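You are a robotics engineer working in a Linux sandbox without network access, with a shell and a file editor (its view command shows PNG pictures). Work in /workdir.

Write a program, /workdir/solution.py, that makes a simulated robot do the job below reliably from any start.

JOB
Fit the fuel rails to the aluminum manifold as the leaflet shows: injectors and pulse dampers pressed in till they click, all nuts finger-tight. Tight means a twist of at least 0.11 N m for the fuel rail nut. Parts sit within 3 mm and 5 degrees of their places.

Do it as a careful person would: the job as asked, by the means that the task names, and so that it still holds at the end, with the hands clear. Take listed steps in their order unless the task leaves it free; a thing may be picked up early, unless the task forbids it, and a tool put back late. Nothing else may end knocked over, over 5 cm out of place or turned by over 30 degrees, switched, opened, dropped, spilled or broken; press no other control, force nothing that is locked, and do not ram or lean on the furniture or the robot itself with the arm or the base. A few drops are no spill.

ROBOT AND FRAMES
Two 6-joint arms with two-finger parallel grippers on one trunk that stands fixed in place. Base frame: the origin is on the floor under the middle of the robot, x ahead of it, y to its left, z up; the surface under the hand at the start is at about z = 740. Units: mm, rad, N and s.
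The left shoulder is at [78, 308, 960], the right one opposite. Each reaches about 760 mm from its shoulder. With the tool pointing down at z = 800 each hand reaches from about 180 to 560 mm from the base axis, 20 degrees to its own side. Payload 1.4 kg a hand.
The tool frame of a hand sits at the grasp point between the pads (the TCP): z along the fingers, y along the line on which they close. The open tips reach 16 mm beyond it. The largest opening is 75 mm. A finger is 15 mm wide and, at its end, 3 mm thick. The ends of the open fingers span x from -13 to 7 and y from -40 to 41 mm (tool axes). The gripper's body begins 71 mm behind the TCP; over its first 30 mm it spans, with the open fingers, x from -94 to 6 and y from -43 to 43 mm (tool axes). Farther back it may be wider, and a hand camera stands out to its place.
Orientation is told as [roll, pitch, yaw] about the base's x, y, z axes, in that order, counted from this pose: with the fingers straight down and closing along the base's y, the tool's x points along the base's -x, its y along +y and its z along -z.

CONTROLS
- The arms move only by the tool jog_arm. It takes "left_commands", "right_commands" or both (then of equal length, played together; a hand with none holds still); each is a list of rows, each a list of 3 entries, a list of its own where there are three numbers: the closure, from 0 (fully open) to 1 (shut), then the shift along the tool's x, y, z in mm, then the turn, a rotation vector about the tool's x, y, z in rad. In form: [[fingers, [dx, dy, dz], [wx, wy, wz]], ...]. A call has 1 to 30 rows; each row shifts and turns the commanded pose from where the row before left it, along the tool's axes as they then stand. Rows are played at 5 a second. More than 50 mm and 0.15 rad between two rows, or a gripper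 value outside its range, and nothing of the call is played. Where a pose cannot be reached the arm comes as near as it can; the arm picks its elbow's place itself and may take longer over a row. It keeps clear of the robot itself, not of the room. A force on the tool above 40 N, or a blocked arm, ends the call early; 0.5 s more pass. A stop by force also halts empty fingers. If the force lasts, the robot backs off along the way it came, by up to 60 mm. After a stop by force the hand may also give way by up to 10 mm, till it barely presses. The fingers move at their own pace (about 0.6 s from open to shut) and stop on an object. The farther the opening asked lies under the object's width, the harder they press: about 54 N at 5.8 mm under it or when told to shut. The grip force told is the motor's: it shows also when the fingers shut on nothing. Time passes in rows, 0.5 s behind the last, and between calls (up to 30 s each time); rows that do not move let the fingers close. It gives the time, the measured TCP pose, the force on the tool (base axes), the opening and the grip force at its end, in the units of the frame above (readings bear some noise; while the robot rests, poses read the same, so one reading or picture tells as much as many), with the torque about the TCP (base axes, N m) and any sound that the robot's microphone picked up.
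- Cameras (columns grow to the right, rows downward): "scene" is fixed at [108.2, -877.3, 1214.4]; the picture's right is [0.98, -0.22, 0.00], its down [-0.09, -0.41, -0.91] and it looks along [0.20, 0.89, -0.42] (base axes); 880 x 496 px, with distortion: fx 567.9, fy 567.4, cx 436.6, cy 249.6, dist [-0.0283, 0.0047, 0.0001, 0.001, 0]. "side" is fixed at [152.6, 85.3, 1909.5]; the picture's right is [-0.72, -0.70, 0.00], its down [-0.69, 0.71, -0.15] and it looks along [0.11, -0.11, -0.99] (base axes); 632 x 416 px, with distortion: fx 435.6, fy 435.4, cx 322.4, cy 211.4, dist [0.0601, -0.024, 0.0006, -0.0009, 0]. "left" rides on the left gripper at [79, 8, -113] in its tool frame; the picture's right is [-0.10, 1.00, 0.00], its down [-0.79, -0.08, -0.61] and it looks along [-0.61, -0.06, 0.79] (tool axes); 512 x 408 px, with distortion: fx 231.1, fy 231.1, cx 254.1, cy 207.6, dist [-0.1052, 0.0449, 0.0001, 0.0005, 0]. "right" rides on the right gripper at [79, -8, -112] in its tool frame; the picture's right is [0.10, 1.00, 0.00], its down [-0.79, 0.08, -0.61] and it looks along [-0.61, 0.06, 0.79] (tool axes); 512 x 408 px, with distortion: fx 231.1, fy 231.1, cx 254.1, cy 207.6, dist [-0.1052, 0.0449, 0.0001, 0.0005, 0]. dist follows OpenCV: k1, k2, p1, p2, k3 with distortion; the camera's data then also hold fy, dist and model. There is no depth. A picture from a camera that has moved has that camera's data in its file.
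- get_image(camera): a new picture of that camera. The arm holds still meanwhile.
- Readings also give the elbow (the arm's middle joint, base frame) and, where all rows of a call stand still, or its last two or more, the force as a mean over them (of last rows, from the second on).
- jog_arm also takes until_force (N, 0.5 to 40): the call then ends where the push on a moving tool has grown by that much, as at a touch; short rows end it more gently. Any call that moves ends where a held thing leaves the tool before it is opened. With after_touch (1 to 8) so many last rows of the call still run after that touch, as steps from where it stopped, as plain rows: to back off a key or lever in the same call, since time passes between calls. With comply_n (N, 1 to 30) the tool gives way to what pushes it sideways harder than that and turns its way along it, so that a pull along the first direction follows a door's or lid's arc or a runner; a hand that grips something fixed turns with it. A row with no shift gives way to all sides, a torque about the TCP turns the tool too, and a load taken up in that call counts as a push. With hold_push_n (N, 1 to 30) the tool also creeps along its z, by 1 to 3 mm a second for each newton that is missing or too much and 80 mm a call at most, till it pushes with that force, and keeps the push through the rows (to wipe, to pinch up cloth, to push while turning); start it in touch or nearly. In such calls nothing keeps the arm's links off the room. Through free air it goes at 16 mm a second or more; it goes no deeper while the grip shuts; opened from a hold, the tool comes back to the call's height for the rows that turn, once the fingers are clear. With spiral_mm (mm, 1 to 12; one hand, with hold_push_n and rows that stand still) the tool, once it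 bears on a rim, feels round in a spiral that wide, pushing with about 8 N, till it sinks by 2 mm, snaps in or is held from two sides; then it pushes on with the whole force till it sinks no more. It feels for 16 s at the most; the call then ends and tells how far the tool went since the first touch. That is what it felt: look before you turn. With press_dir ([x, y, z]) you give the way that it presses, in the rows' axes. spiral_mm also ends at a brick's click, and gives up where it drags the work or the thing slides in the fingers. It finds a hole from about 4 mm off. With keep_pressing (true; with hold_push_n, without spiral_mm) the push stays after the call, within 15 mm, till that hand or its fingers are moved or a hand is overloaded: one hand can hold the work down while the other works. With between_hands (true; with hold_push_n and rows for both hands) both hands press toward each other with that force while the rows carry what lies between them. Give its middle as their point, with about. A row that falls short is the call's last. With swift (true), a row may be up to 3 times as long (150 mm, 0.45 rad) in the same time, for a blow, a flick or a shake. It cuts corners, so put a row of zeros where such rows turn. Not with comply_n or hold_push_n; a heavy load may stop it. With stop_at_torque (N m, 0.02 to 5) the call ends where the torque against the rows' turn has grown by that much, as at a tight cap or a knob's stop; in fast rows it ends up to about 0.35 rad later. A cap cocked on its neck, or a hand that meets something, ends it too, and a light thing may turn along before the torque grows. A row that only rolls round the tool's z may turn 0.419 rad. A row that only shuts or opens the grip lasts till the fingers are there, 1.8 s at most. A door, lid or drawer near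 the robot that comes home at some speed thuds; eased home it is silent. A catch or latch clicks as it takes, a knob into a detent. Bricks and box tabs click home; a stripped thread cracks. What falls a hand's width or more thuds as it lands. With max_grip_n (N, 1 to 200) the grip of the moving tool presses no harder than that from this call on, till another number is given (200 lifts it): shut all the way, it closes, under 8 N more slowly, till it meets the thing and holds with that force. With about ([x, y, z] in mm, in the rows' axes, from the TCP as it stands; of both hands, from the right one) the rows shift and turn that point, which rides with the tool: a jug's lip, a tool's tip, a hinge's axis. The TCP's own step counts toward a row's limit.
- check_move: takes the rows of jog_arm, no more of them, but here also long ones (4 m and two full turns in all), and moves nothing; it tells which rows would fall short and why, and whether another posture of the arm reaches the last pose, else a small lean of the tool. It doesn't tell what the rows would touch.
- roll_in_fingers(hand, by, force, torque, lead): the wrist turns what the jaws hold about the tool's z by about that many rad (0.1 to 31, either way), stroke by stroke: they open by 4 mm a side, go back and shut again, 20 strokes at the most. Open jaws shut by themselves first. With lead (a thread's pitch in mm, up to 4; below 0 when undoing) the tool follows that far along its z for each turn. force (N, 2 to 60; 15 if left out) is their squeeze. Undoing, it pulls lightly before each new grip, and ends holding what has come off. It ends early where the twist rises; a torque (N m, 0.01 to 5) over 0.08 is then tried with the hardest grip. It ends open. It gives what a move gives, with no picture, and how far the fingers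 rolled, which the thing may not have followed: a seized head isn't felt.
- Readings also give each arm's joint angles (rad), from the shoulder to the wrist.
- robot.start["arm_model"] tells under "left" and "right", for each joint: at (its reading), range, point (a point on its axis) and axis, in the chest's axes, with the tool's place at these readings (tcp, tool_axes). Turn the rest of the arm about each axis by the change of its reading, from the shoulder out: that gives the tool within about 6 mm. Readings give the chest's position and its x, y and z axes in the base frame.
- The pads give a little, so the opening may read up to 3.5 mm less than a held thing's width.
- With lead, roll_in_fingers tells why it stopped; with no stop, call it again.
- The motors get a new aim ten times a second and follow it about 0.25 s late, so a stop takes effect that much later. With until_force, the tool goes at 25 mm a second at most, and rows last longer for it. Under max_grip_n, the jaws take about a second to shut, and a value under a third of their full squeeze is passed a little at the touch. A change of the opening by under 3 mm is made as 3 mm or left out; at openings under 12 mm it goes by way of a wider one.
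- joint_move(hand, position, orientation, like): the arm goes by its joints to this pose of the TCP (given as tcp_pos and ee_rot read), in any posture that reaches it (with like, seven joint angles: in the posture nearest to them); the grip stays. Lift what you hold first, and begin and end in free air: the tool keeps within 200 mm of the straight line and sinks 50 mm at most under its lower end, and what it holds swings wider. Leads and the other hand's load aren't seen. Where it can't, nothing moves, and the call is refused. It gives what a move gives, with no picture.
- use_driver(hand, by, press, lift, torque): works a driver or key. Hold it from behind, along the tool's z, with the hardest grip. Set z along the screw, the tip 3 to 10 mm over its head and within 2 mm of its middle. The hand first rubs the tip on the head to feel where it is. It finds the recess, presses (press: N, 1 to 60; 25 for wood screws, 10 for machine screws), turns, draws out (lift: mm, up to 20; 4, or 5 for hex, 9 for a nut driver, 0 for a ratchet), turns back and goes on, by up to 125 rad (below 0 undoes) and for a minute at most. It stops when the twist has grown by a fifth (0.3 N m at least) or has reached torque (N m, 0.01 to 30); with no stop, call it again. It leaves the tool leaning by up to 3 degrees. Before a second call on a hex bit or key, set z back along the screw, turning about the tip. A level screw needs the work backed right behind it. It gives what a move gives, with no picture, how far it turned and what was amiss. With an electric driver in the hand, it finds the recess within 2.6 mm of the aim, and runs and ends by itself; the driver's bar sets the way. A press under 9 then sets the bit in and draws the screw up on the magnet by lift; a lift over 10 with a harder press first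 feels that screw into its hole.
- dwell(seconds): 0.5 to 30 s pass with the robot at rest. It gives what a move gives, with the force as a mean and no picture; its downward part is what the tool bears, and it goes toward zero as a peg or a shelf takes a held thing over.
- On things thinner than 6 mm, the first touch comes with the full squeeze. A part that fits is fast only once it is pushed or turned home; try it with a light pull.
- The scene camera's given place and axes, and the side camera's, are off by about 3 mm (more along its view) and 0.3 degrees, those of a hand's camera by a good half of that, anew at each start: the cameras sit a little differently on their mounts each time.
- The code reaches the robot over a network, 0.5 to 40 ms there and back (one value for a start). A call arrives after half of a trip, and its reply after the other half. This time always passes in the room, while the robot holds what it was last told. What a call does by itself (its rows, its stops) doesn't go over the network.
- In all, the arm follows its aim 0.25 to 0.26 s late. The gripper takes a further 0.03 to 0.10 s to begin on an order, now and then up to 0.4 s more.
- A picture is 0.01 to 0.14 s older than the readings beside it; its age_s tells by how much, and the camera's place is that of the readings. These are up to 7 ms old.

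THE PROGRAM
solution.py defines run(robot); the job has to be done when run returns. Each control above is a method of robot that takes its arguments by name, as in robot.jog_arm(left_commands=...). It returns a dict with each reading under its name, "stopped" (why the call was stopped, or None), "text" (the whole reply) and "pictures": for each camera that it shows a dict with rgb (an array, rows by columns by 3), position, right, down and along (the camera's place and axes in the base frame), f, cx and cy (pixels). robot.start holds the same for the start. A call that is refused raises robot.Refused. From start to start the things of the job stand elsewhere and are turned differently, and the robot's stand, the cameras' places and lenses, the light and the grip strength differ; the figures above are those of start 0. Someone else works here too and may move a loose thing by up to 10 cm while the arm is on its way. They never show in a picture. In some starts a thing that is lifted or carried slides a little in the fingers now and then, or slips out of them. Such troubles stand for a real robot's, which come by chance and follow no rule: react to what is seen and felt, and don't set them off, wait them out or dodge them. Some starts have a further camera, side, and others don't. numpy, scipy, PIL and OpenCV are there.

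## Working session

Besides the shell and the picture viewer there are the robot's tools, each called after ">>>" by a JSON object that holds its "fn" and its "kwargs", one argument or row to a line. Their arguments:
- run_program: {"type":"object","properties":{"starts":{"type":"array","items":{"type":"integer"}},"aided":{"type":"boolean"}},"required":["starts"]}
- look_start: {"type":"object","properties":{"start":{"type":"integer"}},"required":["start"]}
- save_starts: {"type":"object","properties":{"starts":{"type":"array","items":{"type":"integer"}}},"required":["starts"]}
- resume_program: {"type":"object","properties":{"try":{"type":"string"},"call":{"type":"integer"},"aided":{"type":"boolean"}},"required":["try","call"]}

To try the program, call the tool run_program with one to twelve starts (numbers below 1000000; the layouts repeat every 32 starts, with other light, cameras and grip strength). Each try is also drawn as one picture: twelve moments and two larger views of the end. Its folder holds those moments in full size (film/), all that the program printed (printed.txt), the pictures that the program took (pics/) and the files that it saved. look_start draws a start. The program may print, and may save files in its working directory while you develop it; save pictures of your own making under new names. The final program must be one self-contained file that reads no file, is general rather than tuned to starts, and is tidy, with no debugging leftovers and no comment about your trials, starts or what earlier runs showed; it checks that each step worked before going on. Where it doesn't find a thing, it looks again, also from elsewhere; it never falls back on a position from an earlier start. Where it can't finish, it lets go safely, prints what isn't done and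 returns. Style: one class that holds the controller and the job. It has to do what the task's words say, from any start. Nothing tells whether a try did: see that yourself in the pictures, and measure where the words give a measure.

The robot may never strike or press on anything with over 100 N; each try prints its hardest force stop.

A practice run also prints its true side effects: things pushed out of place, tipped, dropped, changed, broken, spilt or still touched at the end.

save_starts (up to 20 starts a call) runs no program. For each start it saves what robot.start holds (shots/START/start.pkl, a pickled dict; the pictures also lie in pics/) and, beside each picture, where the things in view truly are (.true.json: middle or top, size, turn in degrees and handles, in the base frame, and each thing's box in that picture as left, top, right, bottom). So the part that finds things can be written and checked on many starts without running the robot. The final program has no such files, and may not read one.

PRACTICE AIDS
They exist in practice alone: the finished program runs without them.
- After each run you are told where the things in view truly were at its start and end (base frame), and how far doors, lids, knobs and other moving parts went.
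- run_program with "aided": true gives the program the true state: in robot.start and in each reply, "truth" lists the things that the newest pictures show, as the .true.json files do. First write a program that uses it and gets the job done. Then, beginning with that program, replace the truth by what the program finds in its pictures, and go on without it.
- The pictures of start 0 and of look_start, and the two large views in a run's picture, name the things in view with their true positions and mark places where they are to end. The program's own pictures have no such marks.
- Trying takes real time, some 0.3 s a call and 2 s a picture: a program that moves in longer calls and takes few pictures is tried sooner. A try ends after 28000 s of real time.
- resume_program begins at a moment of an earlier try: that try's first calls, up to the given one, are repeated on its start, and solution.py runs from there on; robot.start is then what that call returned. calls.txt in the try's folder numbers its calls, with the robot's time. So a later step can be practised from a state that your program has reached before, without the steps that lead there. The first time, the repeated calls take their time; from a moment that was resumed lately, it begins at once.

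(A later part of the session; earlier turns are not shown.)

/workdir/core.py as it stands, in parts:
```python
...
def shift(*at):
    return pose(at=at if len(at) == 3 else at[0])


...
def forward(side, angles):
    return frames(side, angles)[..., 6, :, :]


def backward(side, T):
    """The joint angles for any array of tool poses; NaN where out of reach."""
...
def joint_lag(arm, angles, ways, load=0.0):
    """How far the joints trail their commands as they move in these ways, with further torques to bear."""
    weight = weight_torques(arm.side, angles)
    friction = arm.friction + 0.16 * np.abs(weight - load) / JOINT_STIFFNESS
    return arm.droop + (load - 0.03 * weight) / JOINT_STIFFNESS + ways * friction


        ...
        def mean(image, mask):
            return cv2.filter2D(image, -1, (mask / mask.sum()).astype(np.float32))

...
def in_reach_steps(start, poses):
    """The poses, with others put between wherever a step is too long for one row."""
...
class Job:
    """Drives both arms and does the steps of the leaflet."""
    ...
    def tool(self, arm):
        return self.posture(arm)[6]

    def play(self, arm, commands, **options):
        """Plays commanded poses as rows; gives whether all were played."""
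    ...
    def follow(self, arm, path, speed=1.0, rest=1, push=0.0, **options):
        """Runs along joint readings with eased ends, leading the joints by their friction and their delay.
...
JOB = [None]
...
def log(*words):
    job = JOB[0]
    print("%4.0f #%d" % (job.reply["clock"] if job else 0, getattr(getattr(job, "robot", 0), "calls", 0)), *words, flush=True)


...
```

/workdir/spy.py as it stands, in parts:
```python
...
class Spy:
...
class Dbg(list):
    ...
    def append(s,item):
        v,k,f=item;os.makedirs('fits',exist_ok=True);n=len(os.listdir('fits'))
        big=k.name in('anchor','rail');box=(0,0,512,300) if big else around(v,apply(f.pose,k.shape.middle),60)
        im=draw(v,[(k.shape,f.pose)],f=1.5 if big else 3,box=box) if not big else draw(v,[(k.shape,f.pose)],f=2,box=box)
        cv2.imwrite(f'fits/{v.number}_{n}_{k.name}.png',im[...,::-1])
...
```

```bash
cd /workdir && cut -c1-230 runs/029_start0/out.txt | tail -n +24 | sed 's/  */ /g' | awk 'NR<8 || NR>24' | tail -100
```

```text
 980 #599 settle 2 [ 0.1 0.42 -0.95]
 981 #600 feel 0 1.5 [ 1.48 0.95 -0.14 0.56 -0.51 -0.11] [ 0.3 -1. 2.7]
 986 #605 settle 4 [-0.1 -0.47 -0.41]
 988 #606 feel 0 -1.5 [ 2.26 -0.61 -0.51 0.61 -0.36 -0.22] [1. 0.5 1.8]
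 993 #610 settle 3 [ 0.26 0.6 -0.76]
 994 #611 feel 3.2 0 [ 4.38 3.86 1.52 0.67 -0.56 -0.17] [ 1.6 -0.1 2.6]
1000 #616 settle 4 [-0.29 0.32 0.71]
1002 #617 feel -3.2 0 [ 0.62 -0.33 -2.04 0.61 -0.46 -0.02] [4.6 4.2 0.9]
1003 #618 DONE False
1003 #618 PLAN 1.6 r@seat[465 170] t0 l42 w29.1
1004 #620 anchor 0.69 75 [ 0.77 -0.32 0.52 0.02 -0.04 0.06]
1004 #620 grasp 0 0.6 57 [ 0.11 -0.03 -0.06] [ 0.08 -0.27 -0.01]
1011 #626 settle 6 [-0.69 -2.15 -9.8 ]
1013 #627 feel 0 0 [ 3.26 1.53 1.86 0.72 -0.57 0.01] [-0.9 -0.8 1.5]
1021 #634 settle 6 [-1. -0.57 -2.09]
1022 #635 feel 1.7 0 [ 4.45 4.14 3.88 1.01 -0.84 -0.04] [-0.2 -0.6 2.7]
1030 #642 settle 6 [1.93 1.84 4.28]
1032 #643 feel -1.7 0 [ 1.27 -0.98 -1.96 0.45 -0.44 -0.1 ] [-1.3 -0.2 1.1]
1039 #650 settle 6 [ 0.44 1.1 -2.09]
1040 #651 feel 0 1.5 [ 1.48 3.46 4.29 1.03 -0.89 0.1 ] [-6.4 -8.5 -1.9]
1048 #658 settle 6 [ 0.11 -0.34 -4.53]
1050 #659 feel 0 -1.5 [ 3.56 2.22 6.48 1.23 -1.01 0.15] [0.8 0.1 2.1]
1057 #666 settle 6 [ 0. 0.13 -2.65]
1058 #667 feel 3.2 0 [ 3.21 3.39 2.11 0.73 -0.56 0.1 ] [ 0.2 -0.9 1.4]
1066 #674 settle 6 [-1.22 -1.35 -3.82]
1068 #675 feel -3.2 0 [-0.52 -0.91 -1.32 0.66 -0.47 0.14] [1.7 2. 1.7]
1069 #676 DONE False
1069 #676 PLAN 1.6 r@seat[465 170] t0 l43 w29.1
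1070 #678 anchor 0.68 63 [ 0.26 0.3 0.13 -0.16 -0. 0.02]
1070 #678 grasp 0 0.62 57 [0.1 0.04 0.19] [-0.07 0.06 0.08]
1076 #683 settle 5 [-0.17 0.74 -1.26]
1077 #684 feel 0 0 [ 0.93 0.73 1.72 0.74 -0.46 0.21] [0.5 1.1 2.5]
1085 #691 settle 6 [-0.15 -0.06 -2.64]
1086 #692 feel 1.7 0 [ 1.51 1.86 -0.36 0.57 -0.31 0.21] [-1.2 -0.9 1.6]
1092 #698 settle 5 [0.05 0.57 1.29]
1094 #699 feel -1.7 0 [-0.46 -0.24 -1.37 0.73 -0.47 0.34] [-1.4 -1.6 1.3]
1098 #703 settle 3 [-0.35 0.47 -0.36]
1100 #704 feel 0 1.5 [ 0.55 2.31 -0.02 0.77 -0.44 0.09] [1.7 0.8 2.1]
1108 #711 settle 6 [-0.78 0.44 -2.85]
1109 #712 feel 0 -1.5 [ 2.06 1.24 0.9 0.8 -0.4 -0.16] [-6.6 -8.4 -0.2]
1117 #719 settle 6 [ 0.32 0.47 -1.25]
1118 #720 feel 3.2 0 [ 2.62 3.07 0.04 0.74 -0.38 0.03] [1.6 1.6 1.3]
1126 #727 settle 6 [-1.08 -1.28 -3.64]
1127 #728 feel -3.2 0 [ 0.07 0.64 1.31 1.05 -0.72 0.07] [2.2 1.7 1.8]
1128 #729 DONE False
1128 #729 PLAN 1.6 r@seat[465 170] t0 l43 w29.1
1130 #731 anchor 0.66 69 [-0.21 0.74 0.58 -0.14 0.01 0.13]
1130 #731 grasp 0 0.59 57 [-0.12 -0.06 0.15] [ 0.16 0.22 -0.07]
1136 #737 settle 6 [1.95 2.76 2.44]
1138 #738 feel 0 0 [ 1.72 2.09 3.39 1.22 -0.61 -0.05] [-7.4 -8.9 -1.4]
1146 #745 settle 6 [-0.46 -1.27 -3.89]
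1147 #746 feel 1.7 0 [ 2.63 3.85 1.32 0.95 -0.56 0.16] [ 0.9 -0.8 1.6]
1152 #750 settle 3 [0.44 0.05 0.2 ]
1153 #751 feel -1.7 0 [ 0.14 1.02 0.03 0.83 -0.36 0.04] [2.1 1.9 1.7]
1161 #758 settle 6 [-1.01 -0.49 -4.02]
1162 #759 feel 0 1.5 [ 1.03 2.67 3.14 0.87 -0.65 0.02] [ 0. -0.4 2. ]
1171 #766 settle 6 [-0.1 1.02 -2.04]
1172 #767 feel 0 -1.5 [ 3.03 0.92 4.9 0.96 -0.8 0.1 ] [-0.1 -0.5 2. ]
1180 #774 settle 6 [0.66 1.77 0.73]
1181 #775 feel 3.2 0 [ 2.62 2.13 0.63 0.37 -0.34 0.28] [-2.1 -2.6 1.6]
1189 #782 settle 6 [-0.31 -0.24 -5.15]
1190 #783 feel -3.2 0 [ 0.08 -0.02 2.36 1.03 -0.9 0.13] [0.8 0.4 3.3]
1191 #784 DONE False
1191 #784 PLAN 1.6 r@seat[465 170] t0 l42 w29.1
1192 #786 anchor 0.69 63 [ 0.81 0.16 0.11 -0.09 0.02 -0.04]
1192 #786 grasp 0 0.61 57 [ 0.08 0. -0.17] [-0.05 0.12 0.08]
1200 #792 settle 6 [-1.14 -1.67 -9.16]
1201 #793 feel 0 0 [ 1.44 2.17 1.89 0.89 -0.76 0. ] [-0.1 0.5 1.9]
1209 #800 settle 6 [ 0.58 -1.2 -0.44]
1211 #801 feel 1.7 0 [ 2.92 2.44 0.48 0.48 -0.43 0.13] [ 0.1 -0.1 1.9]
1219 #808 settle 6 [0.22 1.81 2.69]
1220 #809 feel -1.7 0 [ 0.89 0.54 -1.63 0.81 -0.44 0.03] [2.1 2.8 2.5]
1227 #816 settle 6 [-1.66 -0.22 -2.53]
1229 #817 feel 0 1.5 [ 1.59 2.07 0.94 0.73 -0.51 0. ] [-1.4 -2.8 1.2]
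1236 #824 settle 6 [-0.18 2.36 0.6 ]
1237 #825 feel 0 -1.5 [ 1.87 -0.23 0.45 0.78 -0.63 0.12] [ 0.2 -0.1 1.3]
1243 #830 settle 4 [-0.15 0.83 0.45]
1245 #831 feel 3.2 0 [ 3.99 3.52 -0.02 0.62 -0.45 0.27] [-0.9 -1.3 1.2]
1253 #838 settle 6 [ -2.71 -2.64 -10.7 ]
1255 #839 feel -3.2 0 [-0.02 -0.8 2.82 0.82 -0.58 0.19] [-0.1 1.5 2.2]
1256 #840 DONE False
1256 #840 PLAN 1.6 r@seat[465 170] t0 l42 w29.1
1257 #842 anchor 0.68 62 [ 1.1 -0.54 0.06 -0.11 0.04 -0.01]
1257 #842 grasp 0 0.6 57 [ 0.01 0.05 -0.01] [ 0.07 0.04 -0.08]
1261 #845 settle 3 [ 0.08 0.55 -1.1 ]
1262 #846 feel 0 0 [ 2.12 1.11 -0.32 0.87 -0.47 -0.05] [ 0.1 -1.1 1.7]
1271 #853 settle 6 [-0.56 -0.5 -6.47]
1272 #854 feel 1.7 0 [ 1.55 1.48 0.4 0.66 -0.28 0.06] [-2.9 -3.8 1.2]
1280 #861 settle 6 [ 0.32 0.56 -0.66]
1282 #862 feel -1.7 0 [ 0.84 1.53 5.48 1.23 -0.83 0.09] [0.9 1.5 2.4]
1289 #869 settle 6 [-0.19 0.6 -2.42]
1291 #870 feel 0 1.5 [ 1.58 3.11 3.82 1.21 -0.77 0.05] [-7.5 -7.6 -0.9]
1299 #877 settle 6 [-1.25 -1.04 -7.6 ]
1301 #878 feel 0 -1.5 [ 3.02 0.8 2.92 0.96 -0.63 -0.15] [ 0.1 -0.7 1.4]
1309 #885 settle 6 [1.19 2.72 2.82]
1310 #886 feel 3.2 0 [ 3.98 3.12 1.87 0.97 -0.68 -0.02] [-6.1 -6.4 -1. ]
1318 #893 settle 6 [-0.65 -0.07 -4.7 ]
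1319 #894 feel -3.2 0 [ 0.75 -0.48 3.74 1.25 -0.9 -0.04] [0.8 0.5 2.2]
1320 #895 DONE False
1320 #896 [('pulse damper', [447.0, -131.0, 754.0], 36.0, 0), ('pulse damper', [466.0, 166.0, 886.0], -146.0, 0)]
```

```bash
cd /workdir && cut -c1-230 runs/029_start0/out.txt | sed 's/  */ /g' > /tmp/o.txt; grep -n "HARD\|CHECK\|PLAN" /tmp/o.txt | head; n=$(grep -n HARD /tmp/o.txt | cut -d: -f1); sed -n "$((n-38)),$((n+32))p" /tmp/o.txt | sed 's/\[\([0-9.]*\), \([0-9.]*\)\])\]//'
```

```text
1: 475 #270 PLAN [3.87 4.22] l@[220 200] t1 l22 w16.5 | l@seat[465 52] t0 l21 w16.5
7: 489 #278 PLAN 1.5 l@seat[465 52] t0 l20 w17.1
33: 552 #321 CHECKPOINT 321 
108: 868 #503 HARD [-1.23 1.29 -5.38 0.33 -0.17 0. ] [ 5.2 -2.9 -0.1] [ 0.02 0.11 -0.01] 12.1 [([490.0, 96.0, 847.0], 123.0, 0, [842.0, 853.0])]
124: 879 #520 CHECKPOINT 520 
125: 879 #520 PLAN [12. 3.98] r@[ 573 -101] t0 l45 w30.3 | r@seat[465 170] t0 l45 w30.3
131: 893 #529 PLAN 1.6 r@seat[465 170] t0 l42 w29.1
149: 956 #578 PLAN 1.6 r@seat[465 170] t0 l43 w29.1
167:1003 #618 PLAN 1.6 r@seat[465 170] t0 l42 w29.1
185:1069 #676 PLAN 1.6 r@seat[465 170] t0 l43 w29.1
 816 #454 step [ 4.13 -9.91 -4.07 -1.95 -1.34 -0.48] [ 4.3 -3.3 -0.9] [-0.02 -0.06 0.04] 0.0 [([490.0, 95.0, 847.0], 123.0, 0, 
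 816 #454 lag [ -1. -29. 10. 31. 4. -10.]
 824 #459 shut [-0.5 1.52 -4.84 0.36 -0.35 0.15] [ 4.8 -3.7 -1. ] [ 0.03 -0.02 -0.01] 12.4 [([490.0, 95.0, 847.0], 123.0, 0, 
 826 #461 step [ 2.09 1.61 -5.49 -0.02 -0.63 1.26] [-9. 5.4 0.2] [-0.06 -0.05 0.22] 13.3 [([490.0, 95.0, 847.0], 123.0, 0, 
 826 #461 lag [ -9. 26. -26. -5. -15. -28.]
 828 #463 step [ 1.72 1.04 -5.48 -0.32 -0.6 1.1 ] [-9.3 4. 0.7] [0.03 0.01 0.18] 13.9 [([490.0, 95.0, 847.0], 123.0, 0, 
 828 #463 lag [ -9. 28. -30. 15. -10. -25.]
 830 #465 step [ 0.81 0.44 -5.44 -0.15 -0.45 0.32] [-6.8 3.2 0.1] [0.12 0. 0.04] 13.6 [([490.0, 95.0, 847.0], 123.0, 0, 
 830 #465 lag [ -6. 26. -26. 10. -11. -15.]
 832 #467 step [ 0.27 -0.05 -5.51 -0.05 -0.24 0.36] [-9.5 5.2 0.6] [ 0.03 -0.02 0.09] 12.4 [([490.0, 95.0, 847.0], 123.0, 0, 
 832 #467 lag [ -5. 21. -17. 2. -11. -17.]
 834 #469 step [ 1.14 -0.32 -4.31 -0.44 -0.36 1.59] [ 9.2 -4.3 0.2] [ 0.05 -0.05 0.26] 13.3 [([490.0, 95.0, 847.0], 123.0, 0, 
 834 #469 lag [ -8. -32. 11. -5. -8. -35.]
 835 #471 step [ 0.61 -0.82 -4.5 -0.22 -0.33 1.13] [ 6.5 -4.7 0. ] [ 0.03 -0.08 0.17] 13.9 [([490.0, 95.0, 847.0], 123.0, 0, 
 835 #471 lag [ -5. -34. 15. 2. -11. -30.]
 836 #473 step [ 0.45 -1.99 -4.63 -0.3 -0.11 0.25] [ 7.8 -3.9 -0.3] [ 0.05 -0.06 0.05] 13.3 [([490.0, 95.0, 847.0], 123.0, 0, 
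 836 #473 lag [ -4. -39. 24. -7. -6. -16.]
 838 #475 step [-0.6 -0.91 -4.55 -0.26 -0.02 0.27] [ 5.1 -3.3 0. ] [ 0.03 -0.05 0.12] 12.1 [([490.0, 95.0, 847.0], 123.0, 0, 
 838 #475 lag [ -4. -33. 15. -19. -6. -16.]
 846 #480 shut [-0.9 0.9 -4.69 0.16 -0.12 0.01] [ 5.3 -4.1 -0.2] [-0.06 -0.01 -0.05] 12.4 [([490.0, 95.0, 847.0], 123.0, 0, 
 848 #482 step [ 0.96 1.03 -5.29 -0.2 -0.13 1.59] [-3.4 2. 1. ] [0.02 0.05 0.33] 13.3 [([490.0, 95.0, 847.0], 122.0, 0, 
 848 #482 lag [-10. 21. -18. -16. -9. -34.]
 850 #484 step [ 2. 0.85 -5.44 -0.05 -0.43 0.98] [-8.1 4.2 0.3] [0.06 0.05 0.17] 13.9 [([490.0, 95.0, 847.0], 122.0, 0, 
 850 #484 lag [ -8. 20. -14. -13. -13. -24.]
 851 #486 step [ 1.18 0.31 -5.59 -0.3 -0.51 0.31] [-11.3 6.1 0.5] [0.07 0.01 0.03] 13.6 [([490.0, 95.0, 847.0], 122.0, 0, 
 851 #486 lag [ -7. 27. -28. -3. -9. -14.]
 853 #488 step [ 0.82 0.01 -5.32 -0.1 -0.27 0.02] [-8.2 3.9 0.2] [ 0.01 -0.04 0.1 ] 12.1 [([490.0, 95.0, 847.0], 122.0, 0, 
 853 #488 lag [ -5. 20. -14. 1. -10. -10.]
 855 #490 step [ 2. -1.31 -4.2 -0.52 -0.83 1.29] [ 9.4 -5.2 1. ] [0.09 0.02 0.27] 13.0 [([490.0, 95.0, 847.0], 122.0, 0, 
 855 #490 lag [ -6. -27. 4. 9. -10. -32.]
 855 #491 jog_arm stopped in row 4 (left hand): the held thing left the tool; the commanded pose is now the measured one >> stopped in row 4 (left hand): the held thing left the tool; the commanded pose is now the measured one
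 856 #491 STOPPED
 857 #493 step [ 4.86 -10.7 -8.35 -1.94 -1.15 -0.52] [1.2 1. 0.2] [ 0.04 0.04 -0.01] 0.0 [([490.0, 96.0, 847.0], 122.0, 0, 
 857 #493 lag [-1. -1. 3. 1. 0. -3.]
 858 #495 step [ 3.91 -10.17 -6.8 -1.5 -1.44 -0.33] [ 8.3 -5.3 -0.5] [-0.07 -0.03 0.04] 0.0 [([490.0, 96.0, 847.0], 122.0, 0, 
 858 #495 lag [ 0. -34. 7. 37. 25. -16.]
 860 #497 step [ 4.39 -9.11 -5.24 -2.26 -1.04 -0.16] [ 7.4 -5.2 -0.4] [-0.01 -0.11 0.05] 0.0 [([490.0, 96.0, 847.0], 122.0, 0, 
 860 #497 lag [ 8. -32. 11. 31. 11. -12.]
 868 #503 HARD [-1.23 1.29 -5.38 0.33 -0.17 0. ] [ 5.2 -2.9 -0.1] [ 0.02 0.11 -0.01] 12.1 [([490.0, 96.0, 847.0], 123.0, 0, 
 869 #505 step [-0.31 1.63 -6.64 -0.01 -0.04 2.65] [-9.4 4.3 0.4] [ 0.03 -0.05 0.42] 12.1 [([490.0, 96.0, 847.0], 119.0, 0, 
 869 #505 lag [ -9. 26. -30. -12. -12. -53.]
 870 #507 step [-0.19 1.44 -6.6 -0.08 0.41 3.21] [-11.2 4. 0.3] [-0.07 -0.16 0.59] 12.1 [([490.0, 96.0, 847.0], 113.0, 0, 
 870 #507 lag [-11. 16. -13. -26. -8. -60.]
 871 #509 step [ 0.41 1.37 -6.57 -0.22 0.25 3.32] [-9.5 4.1 0.6] [0.04 0.04 0.55] 12.7 [([490.0, 96.0, 847.0], 111.0, 0, 
 871 #509 lag [-13. 17. -16. -21. -8. -61.]
 872 #511 step [ 1.43 1.3 -6.37 -0.43 -0.26 2.72] [-4.9 2.8 1.3] [0.11 0.1 0.47] 13.3 [([490.0, 96.0, 847.0], 111.0, 0, 
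 872 #511 lag [-13. 25. -29. -6. -8. -51.]
 874 #513 step [ 1.16 1.3 -6.43 -0.31 -0.19 2.16] [-9.7 4.3 -0.3] [0.09 0.01 0.31] 13.6 [([490.0, 96.0, 847.0], 111.0, 0, 
 874 #513 lag [-12. 22. -24. 7. -9. -42.]
 875 #515 step [ 0.96 0.72 -6.1 -0.16 -0.14 1.12] [-7.7 3.4 1. ] [ 0.11 -0.07 0.19] 13.6 [([490.0, 96.0, 847.0], 111.0, 0, 
 875 #515 lag [ -9. 19. -16. 2. -9. -26.]
 876 #517 step [ 0.25 0.83 -6.42 -0.02 -0.15 0.94] [-6.6 3.5 0. ] [ 0.01 -0.03 0.04] 13.3 [([490.0, 96.0, 847.0], 111.0, 0, 
 876 #517 lag [ -7. 21. -20. 5. -12. -24.]
 879 #520 [('rail spacer', [490.0, 96.0, 820.0], 168.0, 0), ('rail spacer', [491.0, 6.0, 820.0], -171.0, 0), ('fuel rail', [478.0, 53.0, 832.0], 90.0, 0), ('fuel injector', [466.0, 135.0, 790.0], -89.0, 0), ('fuel injector', [466.
 879 #520 CHECKPOINT 520 
 879 #520 PLAN [12. 3.98] r@[ 573 -101] t0 l45 w30.3 | r@seat[465 170] t0 l45 w30.3
 886 #522 confirm damper 0.51 [-1.06 3.91 0.01]
 890 #526 settle 3 [-0.09 1. 1.36]
 892 #527 shut 29.1 30.4 [ 1.65 -0.27 0.28]
 893 #529 grasp 0 0.55 56 [0.01 0.03 0.12] [ 0.27 2.66 -0.24]
 893 #529 TAKEN True
 893 #529 PLAN 1.6 r@seat[465 170] t0 l42 w29.1
 902 #532 anchor 0.65 94 [-0.31 0.23 0.9 -0.09 -0.08 0.2 ]
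 902 #532 grasp 0 0.62 57 [ 0.25 -0.11 -0.36] [-0.11 -0.29 0.21]
 909 #538 settle 6 [-0.53 -0.79 5.72]
 910 #539 feel 0 0 [ 1.25 1.69 -4.13 0.29 -0.12 -0.24] [8.5 8.1 1.2]
 915 #543 settle 3 [ 0.42 0.3 -0.47]
 916 #544 feel 1.7 0 [ 2.46 1.37 -3.29 0.19 -0.22 -0.18] [-0.1 0.6 2.3]
 924 #551 settle 6 [ 0.82 -0.53 -0.25]
 925 #552 feel -1.7 0 [-0.33 -0.62 -1.8 0.36 -0.36 0.2 ] [-0.4 -0.3 2.4]
 929 #555 settle 2 [-0.43 0.38 0.84]
```

```bash
cd /workdir; cat > exp.py <<'E'
from spy import *
def run(robot):
    j=Job(Spy(robot));core.JOB[0]=j
    try:
        a=j.arms[1]
        for q3 in (-.95,-.5):
            q=np.array([-.3,.9,q3,-.7,.1,.5]);j.follow(a,np.linspace(a.angles,q,20)[1:],rest=2);T=forward(a.side,q)
            up=backward(a.side,shift(0,0,8)@T);ways=np.sign(q-up);log('q3',q3,'step',(q-up)*1000//1)
            C=lambda x,w:forward(a.side,x+joint_lag(a,x,w))
            for name,tail in (('plain',[1,1]),('relax',[1,1,1,0]),('relax2',[1,1,1,0,0,0]),('long',[1]*8),('longrelax',[1]*8+[0,0])):
                R=[]
                for k in range(10):
                    rows=[C(up,-ways)]*3+[C(up+(q-up)*s,ways) for s in (.4,.8)]+[C(q,ways*w) for w in tail]
                    j.play(a,in_reach_steps(a.command,rows));R.append(np.r_[a.tool[:3,3]-T[:3,3],(a.angles-q)*1000])
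                R=np.array(R);log(name,R.mean(0).round(1),R.std(0).round(1))
    except Exception: traceback.print_exc()
E
```

```text
(no output)
```

>>> {"fn": "run_program", "kwargs": {
  "starts": [0]
}}

```text
start 0: the program ran to its end; ended at 281 s after 102 calls; force stops 0; side effects: none; picture: runs/030_start0/film.png
truly, at the start (base frame, mm): rail spacer middle [225.0, -273.0, 758.0], turned 24.0 degrees; rail spacer middle [182.0, -139.0, 758.0], turned -68.0 degrees; rail spacer middle [273.0, -24.0, 758.0], turned 93.0 degrees; rail spacer middle [511.0, -248.0, 758.0], turned 125.0 degrees; fuel rail middle [210.0, 196.0, 761.0], turned -94.0 degrees; fuel rail middle [230.0, -103.0, 761.0], turned -90.0 degrees; fuel injector middle [480.0, 485.0, 749.0], turned -16.0 degrees; fuel injector middle [571.0, 298.0, 749.0], turned 160.0 degrees; fuel injector middle [303.0, 241.0, 749.0], turned 75.0 degrees; fuel injector middle [385.0, 305.0, 780.0], turned -90.0 degrees; fuel injector middle [278.0, 370.0, 749.0], turned -32.0 degrees; fuel injector middle [370.0, 472.0, 749.0], turned -8.0 degrees; fuel rail nut middle [280.0, -394.0, 745.0], turned -89.0 degrees; fuel rail nut middle [319.0, -246.0, 761.0], turned -76.0 degrees; fuel rail nut middle [314.0, -395.0, 745.0], turned -66.0 degrees; fuel rail nut middle [337.0, -125.0, 745.0], turned -96.0 degrees
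truly, at the end (base frame, mm): rail spacer middle [225.0, -273.0, 758.0], turned 24.0 degrees; rail spacer middle [182.0, -139.0, 758.0], turned -68.0 degrees; rail spacer middle [273.0, -24.0, 758.0], turned 93.0 degrees; rail spacer middle [511.0, -248.0, 758.0], turned 125.0 degrees; fuel rail middle [210.0, 196.0, 761.0], turned -94.0 degrees; fuel rail middle [230.0, -103.0, 761.0], turned -90.0 degrees; fuel injector middle [480.0, 485.0, 749.0], turned -16.0 degrees; fuel injector middle [571.0, 298.0, 749.0], turned 160.0 degrees; fuel injector middle [303.0, 241.0, 749.0], turned 75.0 degrees; fuel injector middle [385.0, 305.0, 780.0], turned -90.0 degrees; fuel injector middle [278.0, 370.0, 749.0], turned -32.0 degrees; fuel injector middle [370.0, 472.0, 749.0], turned -8.0 degrees; fuel rail nut middle [280.0, -394.0, 745.0], turned -89.0 degrees; fuel rail nut middle [319.0, -246.0, 761.0], turned -76.0 degrees; fuel rail nut middle [314.0, -395.0, 745.0], turned -66.0 degrees; fuel rail nut middle [337.0, -125.0, 745.0], turned -96.0 degrees
```

```bash
cd /workdir && cut -c1-200 runs/030_start*/out.txt | tail -38
```

```text
   4 #1 q3 -0.95 step [  0. -29.  87. -59.   0.   0.]
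  24 #11 plain [ 0.3  1.8  1.5  2.1  1.1 -8.1  6.7  3.6  0.8] [ 0.3  0.4  2.7  0.7  3.2 11.8  7.2  1.4  1.2]
  47 #21 relax [ -0.2   1.2  -0.6   1.    5.4 -10.4  10.3   2.8   0.6] [0.5 0.3 2.2 0.3 3.1 9.3 6.4 0.8 0.8]
  75 #31 relax2 [  0.1   1.3  -1.8   1.5  13.1 -21.9  17.5   2.6   0.6] [0.6 0.4 1.5 0.6 4.6 8.2 5.1 0.8 0.7]
 106 #41 long [  0.7   1.6  -0.    2.1  15.6 -32.1  22.1   2.8   1.7] [ 0.5  0.5  0.5  0.8  8.2 16.8  9.5  1.   0.6]
 142 #51 longrelax [  0.2   0.7  -1.6   0.8  17.9 -31.7  22.9   1.5   1. ] [0.7 0.3 2.  0.6 6.  9.9 7.  0.8 0.7]
 144 #52 q3 -0.5 step [ -1.   6.  21. -28.   0.   0.]
 163 #62 plain [-2.8 -0.9 -1.  -2.6  0.3  2.2  7.1 -2.1  0. ] [0.6 0.3 1.3 0.8 3.7 4.8 3.4 2.5 1.9]
 187 #72 relax [-1.9  0.7 -0.4 -0.1  1.4 -2.4 10.4  0.9 -0.7] [0.9 0.4 1.1 0.6 1.7 3.2 3.5 0.7 1. ]
 214 #82 relax2 [-1.2  0.5  0.5  0.1 -0.6 -1.7  7.6  0.4  0.4] [0.9 0.6 1.7 1.1 4.3 6.7 4.5 0.4 2. ]
 245 #92 long [-2.5 -0.7 -1.  -3.3  0.7  1.5  6.8  1.6  0.6] [0.9 0.3 1.6 0.4 2.9 5.4 5.  1.2 1.6]
 281 #102 longrelax [-1.8 -0.2 -0.1 -0.8  0.3 -1.2  8.2 -2.  -1.1] [0.9 0.3 0.9 0.6 3.2 5.9 4.3 0.5 0.5]
```

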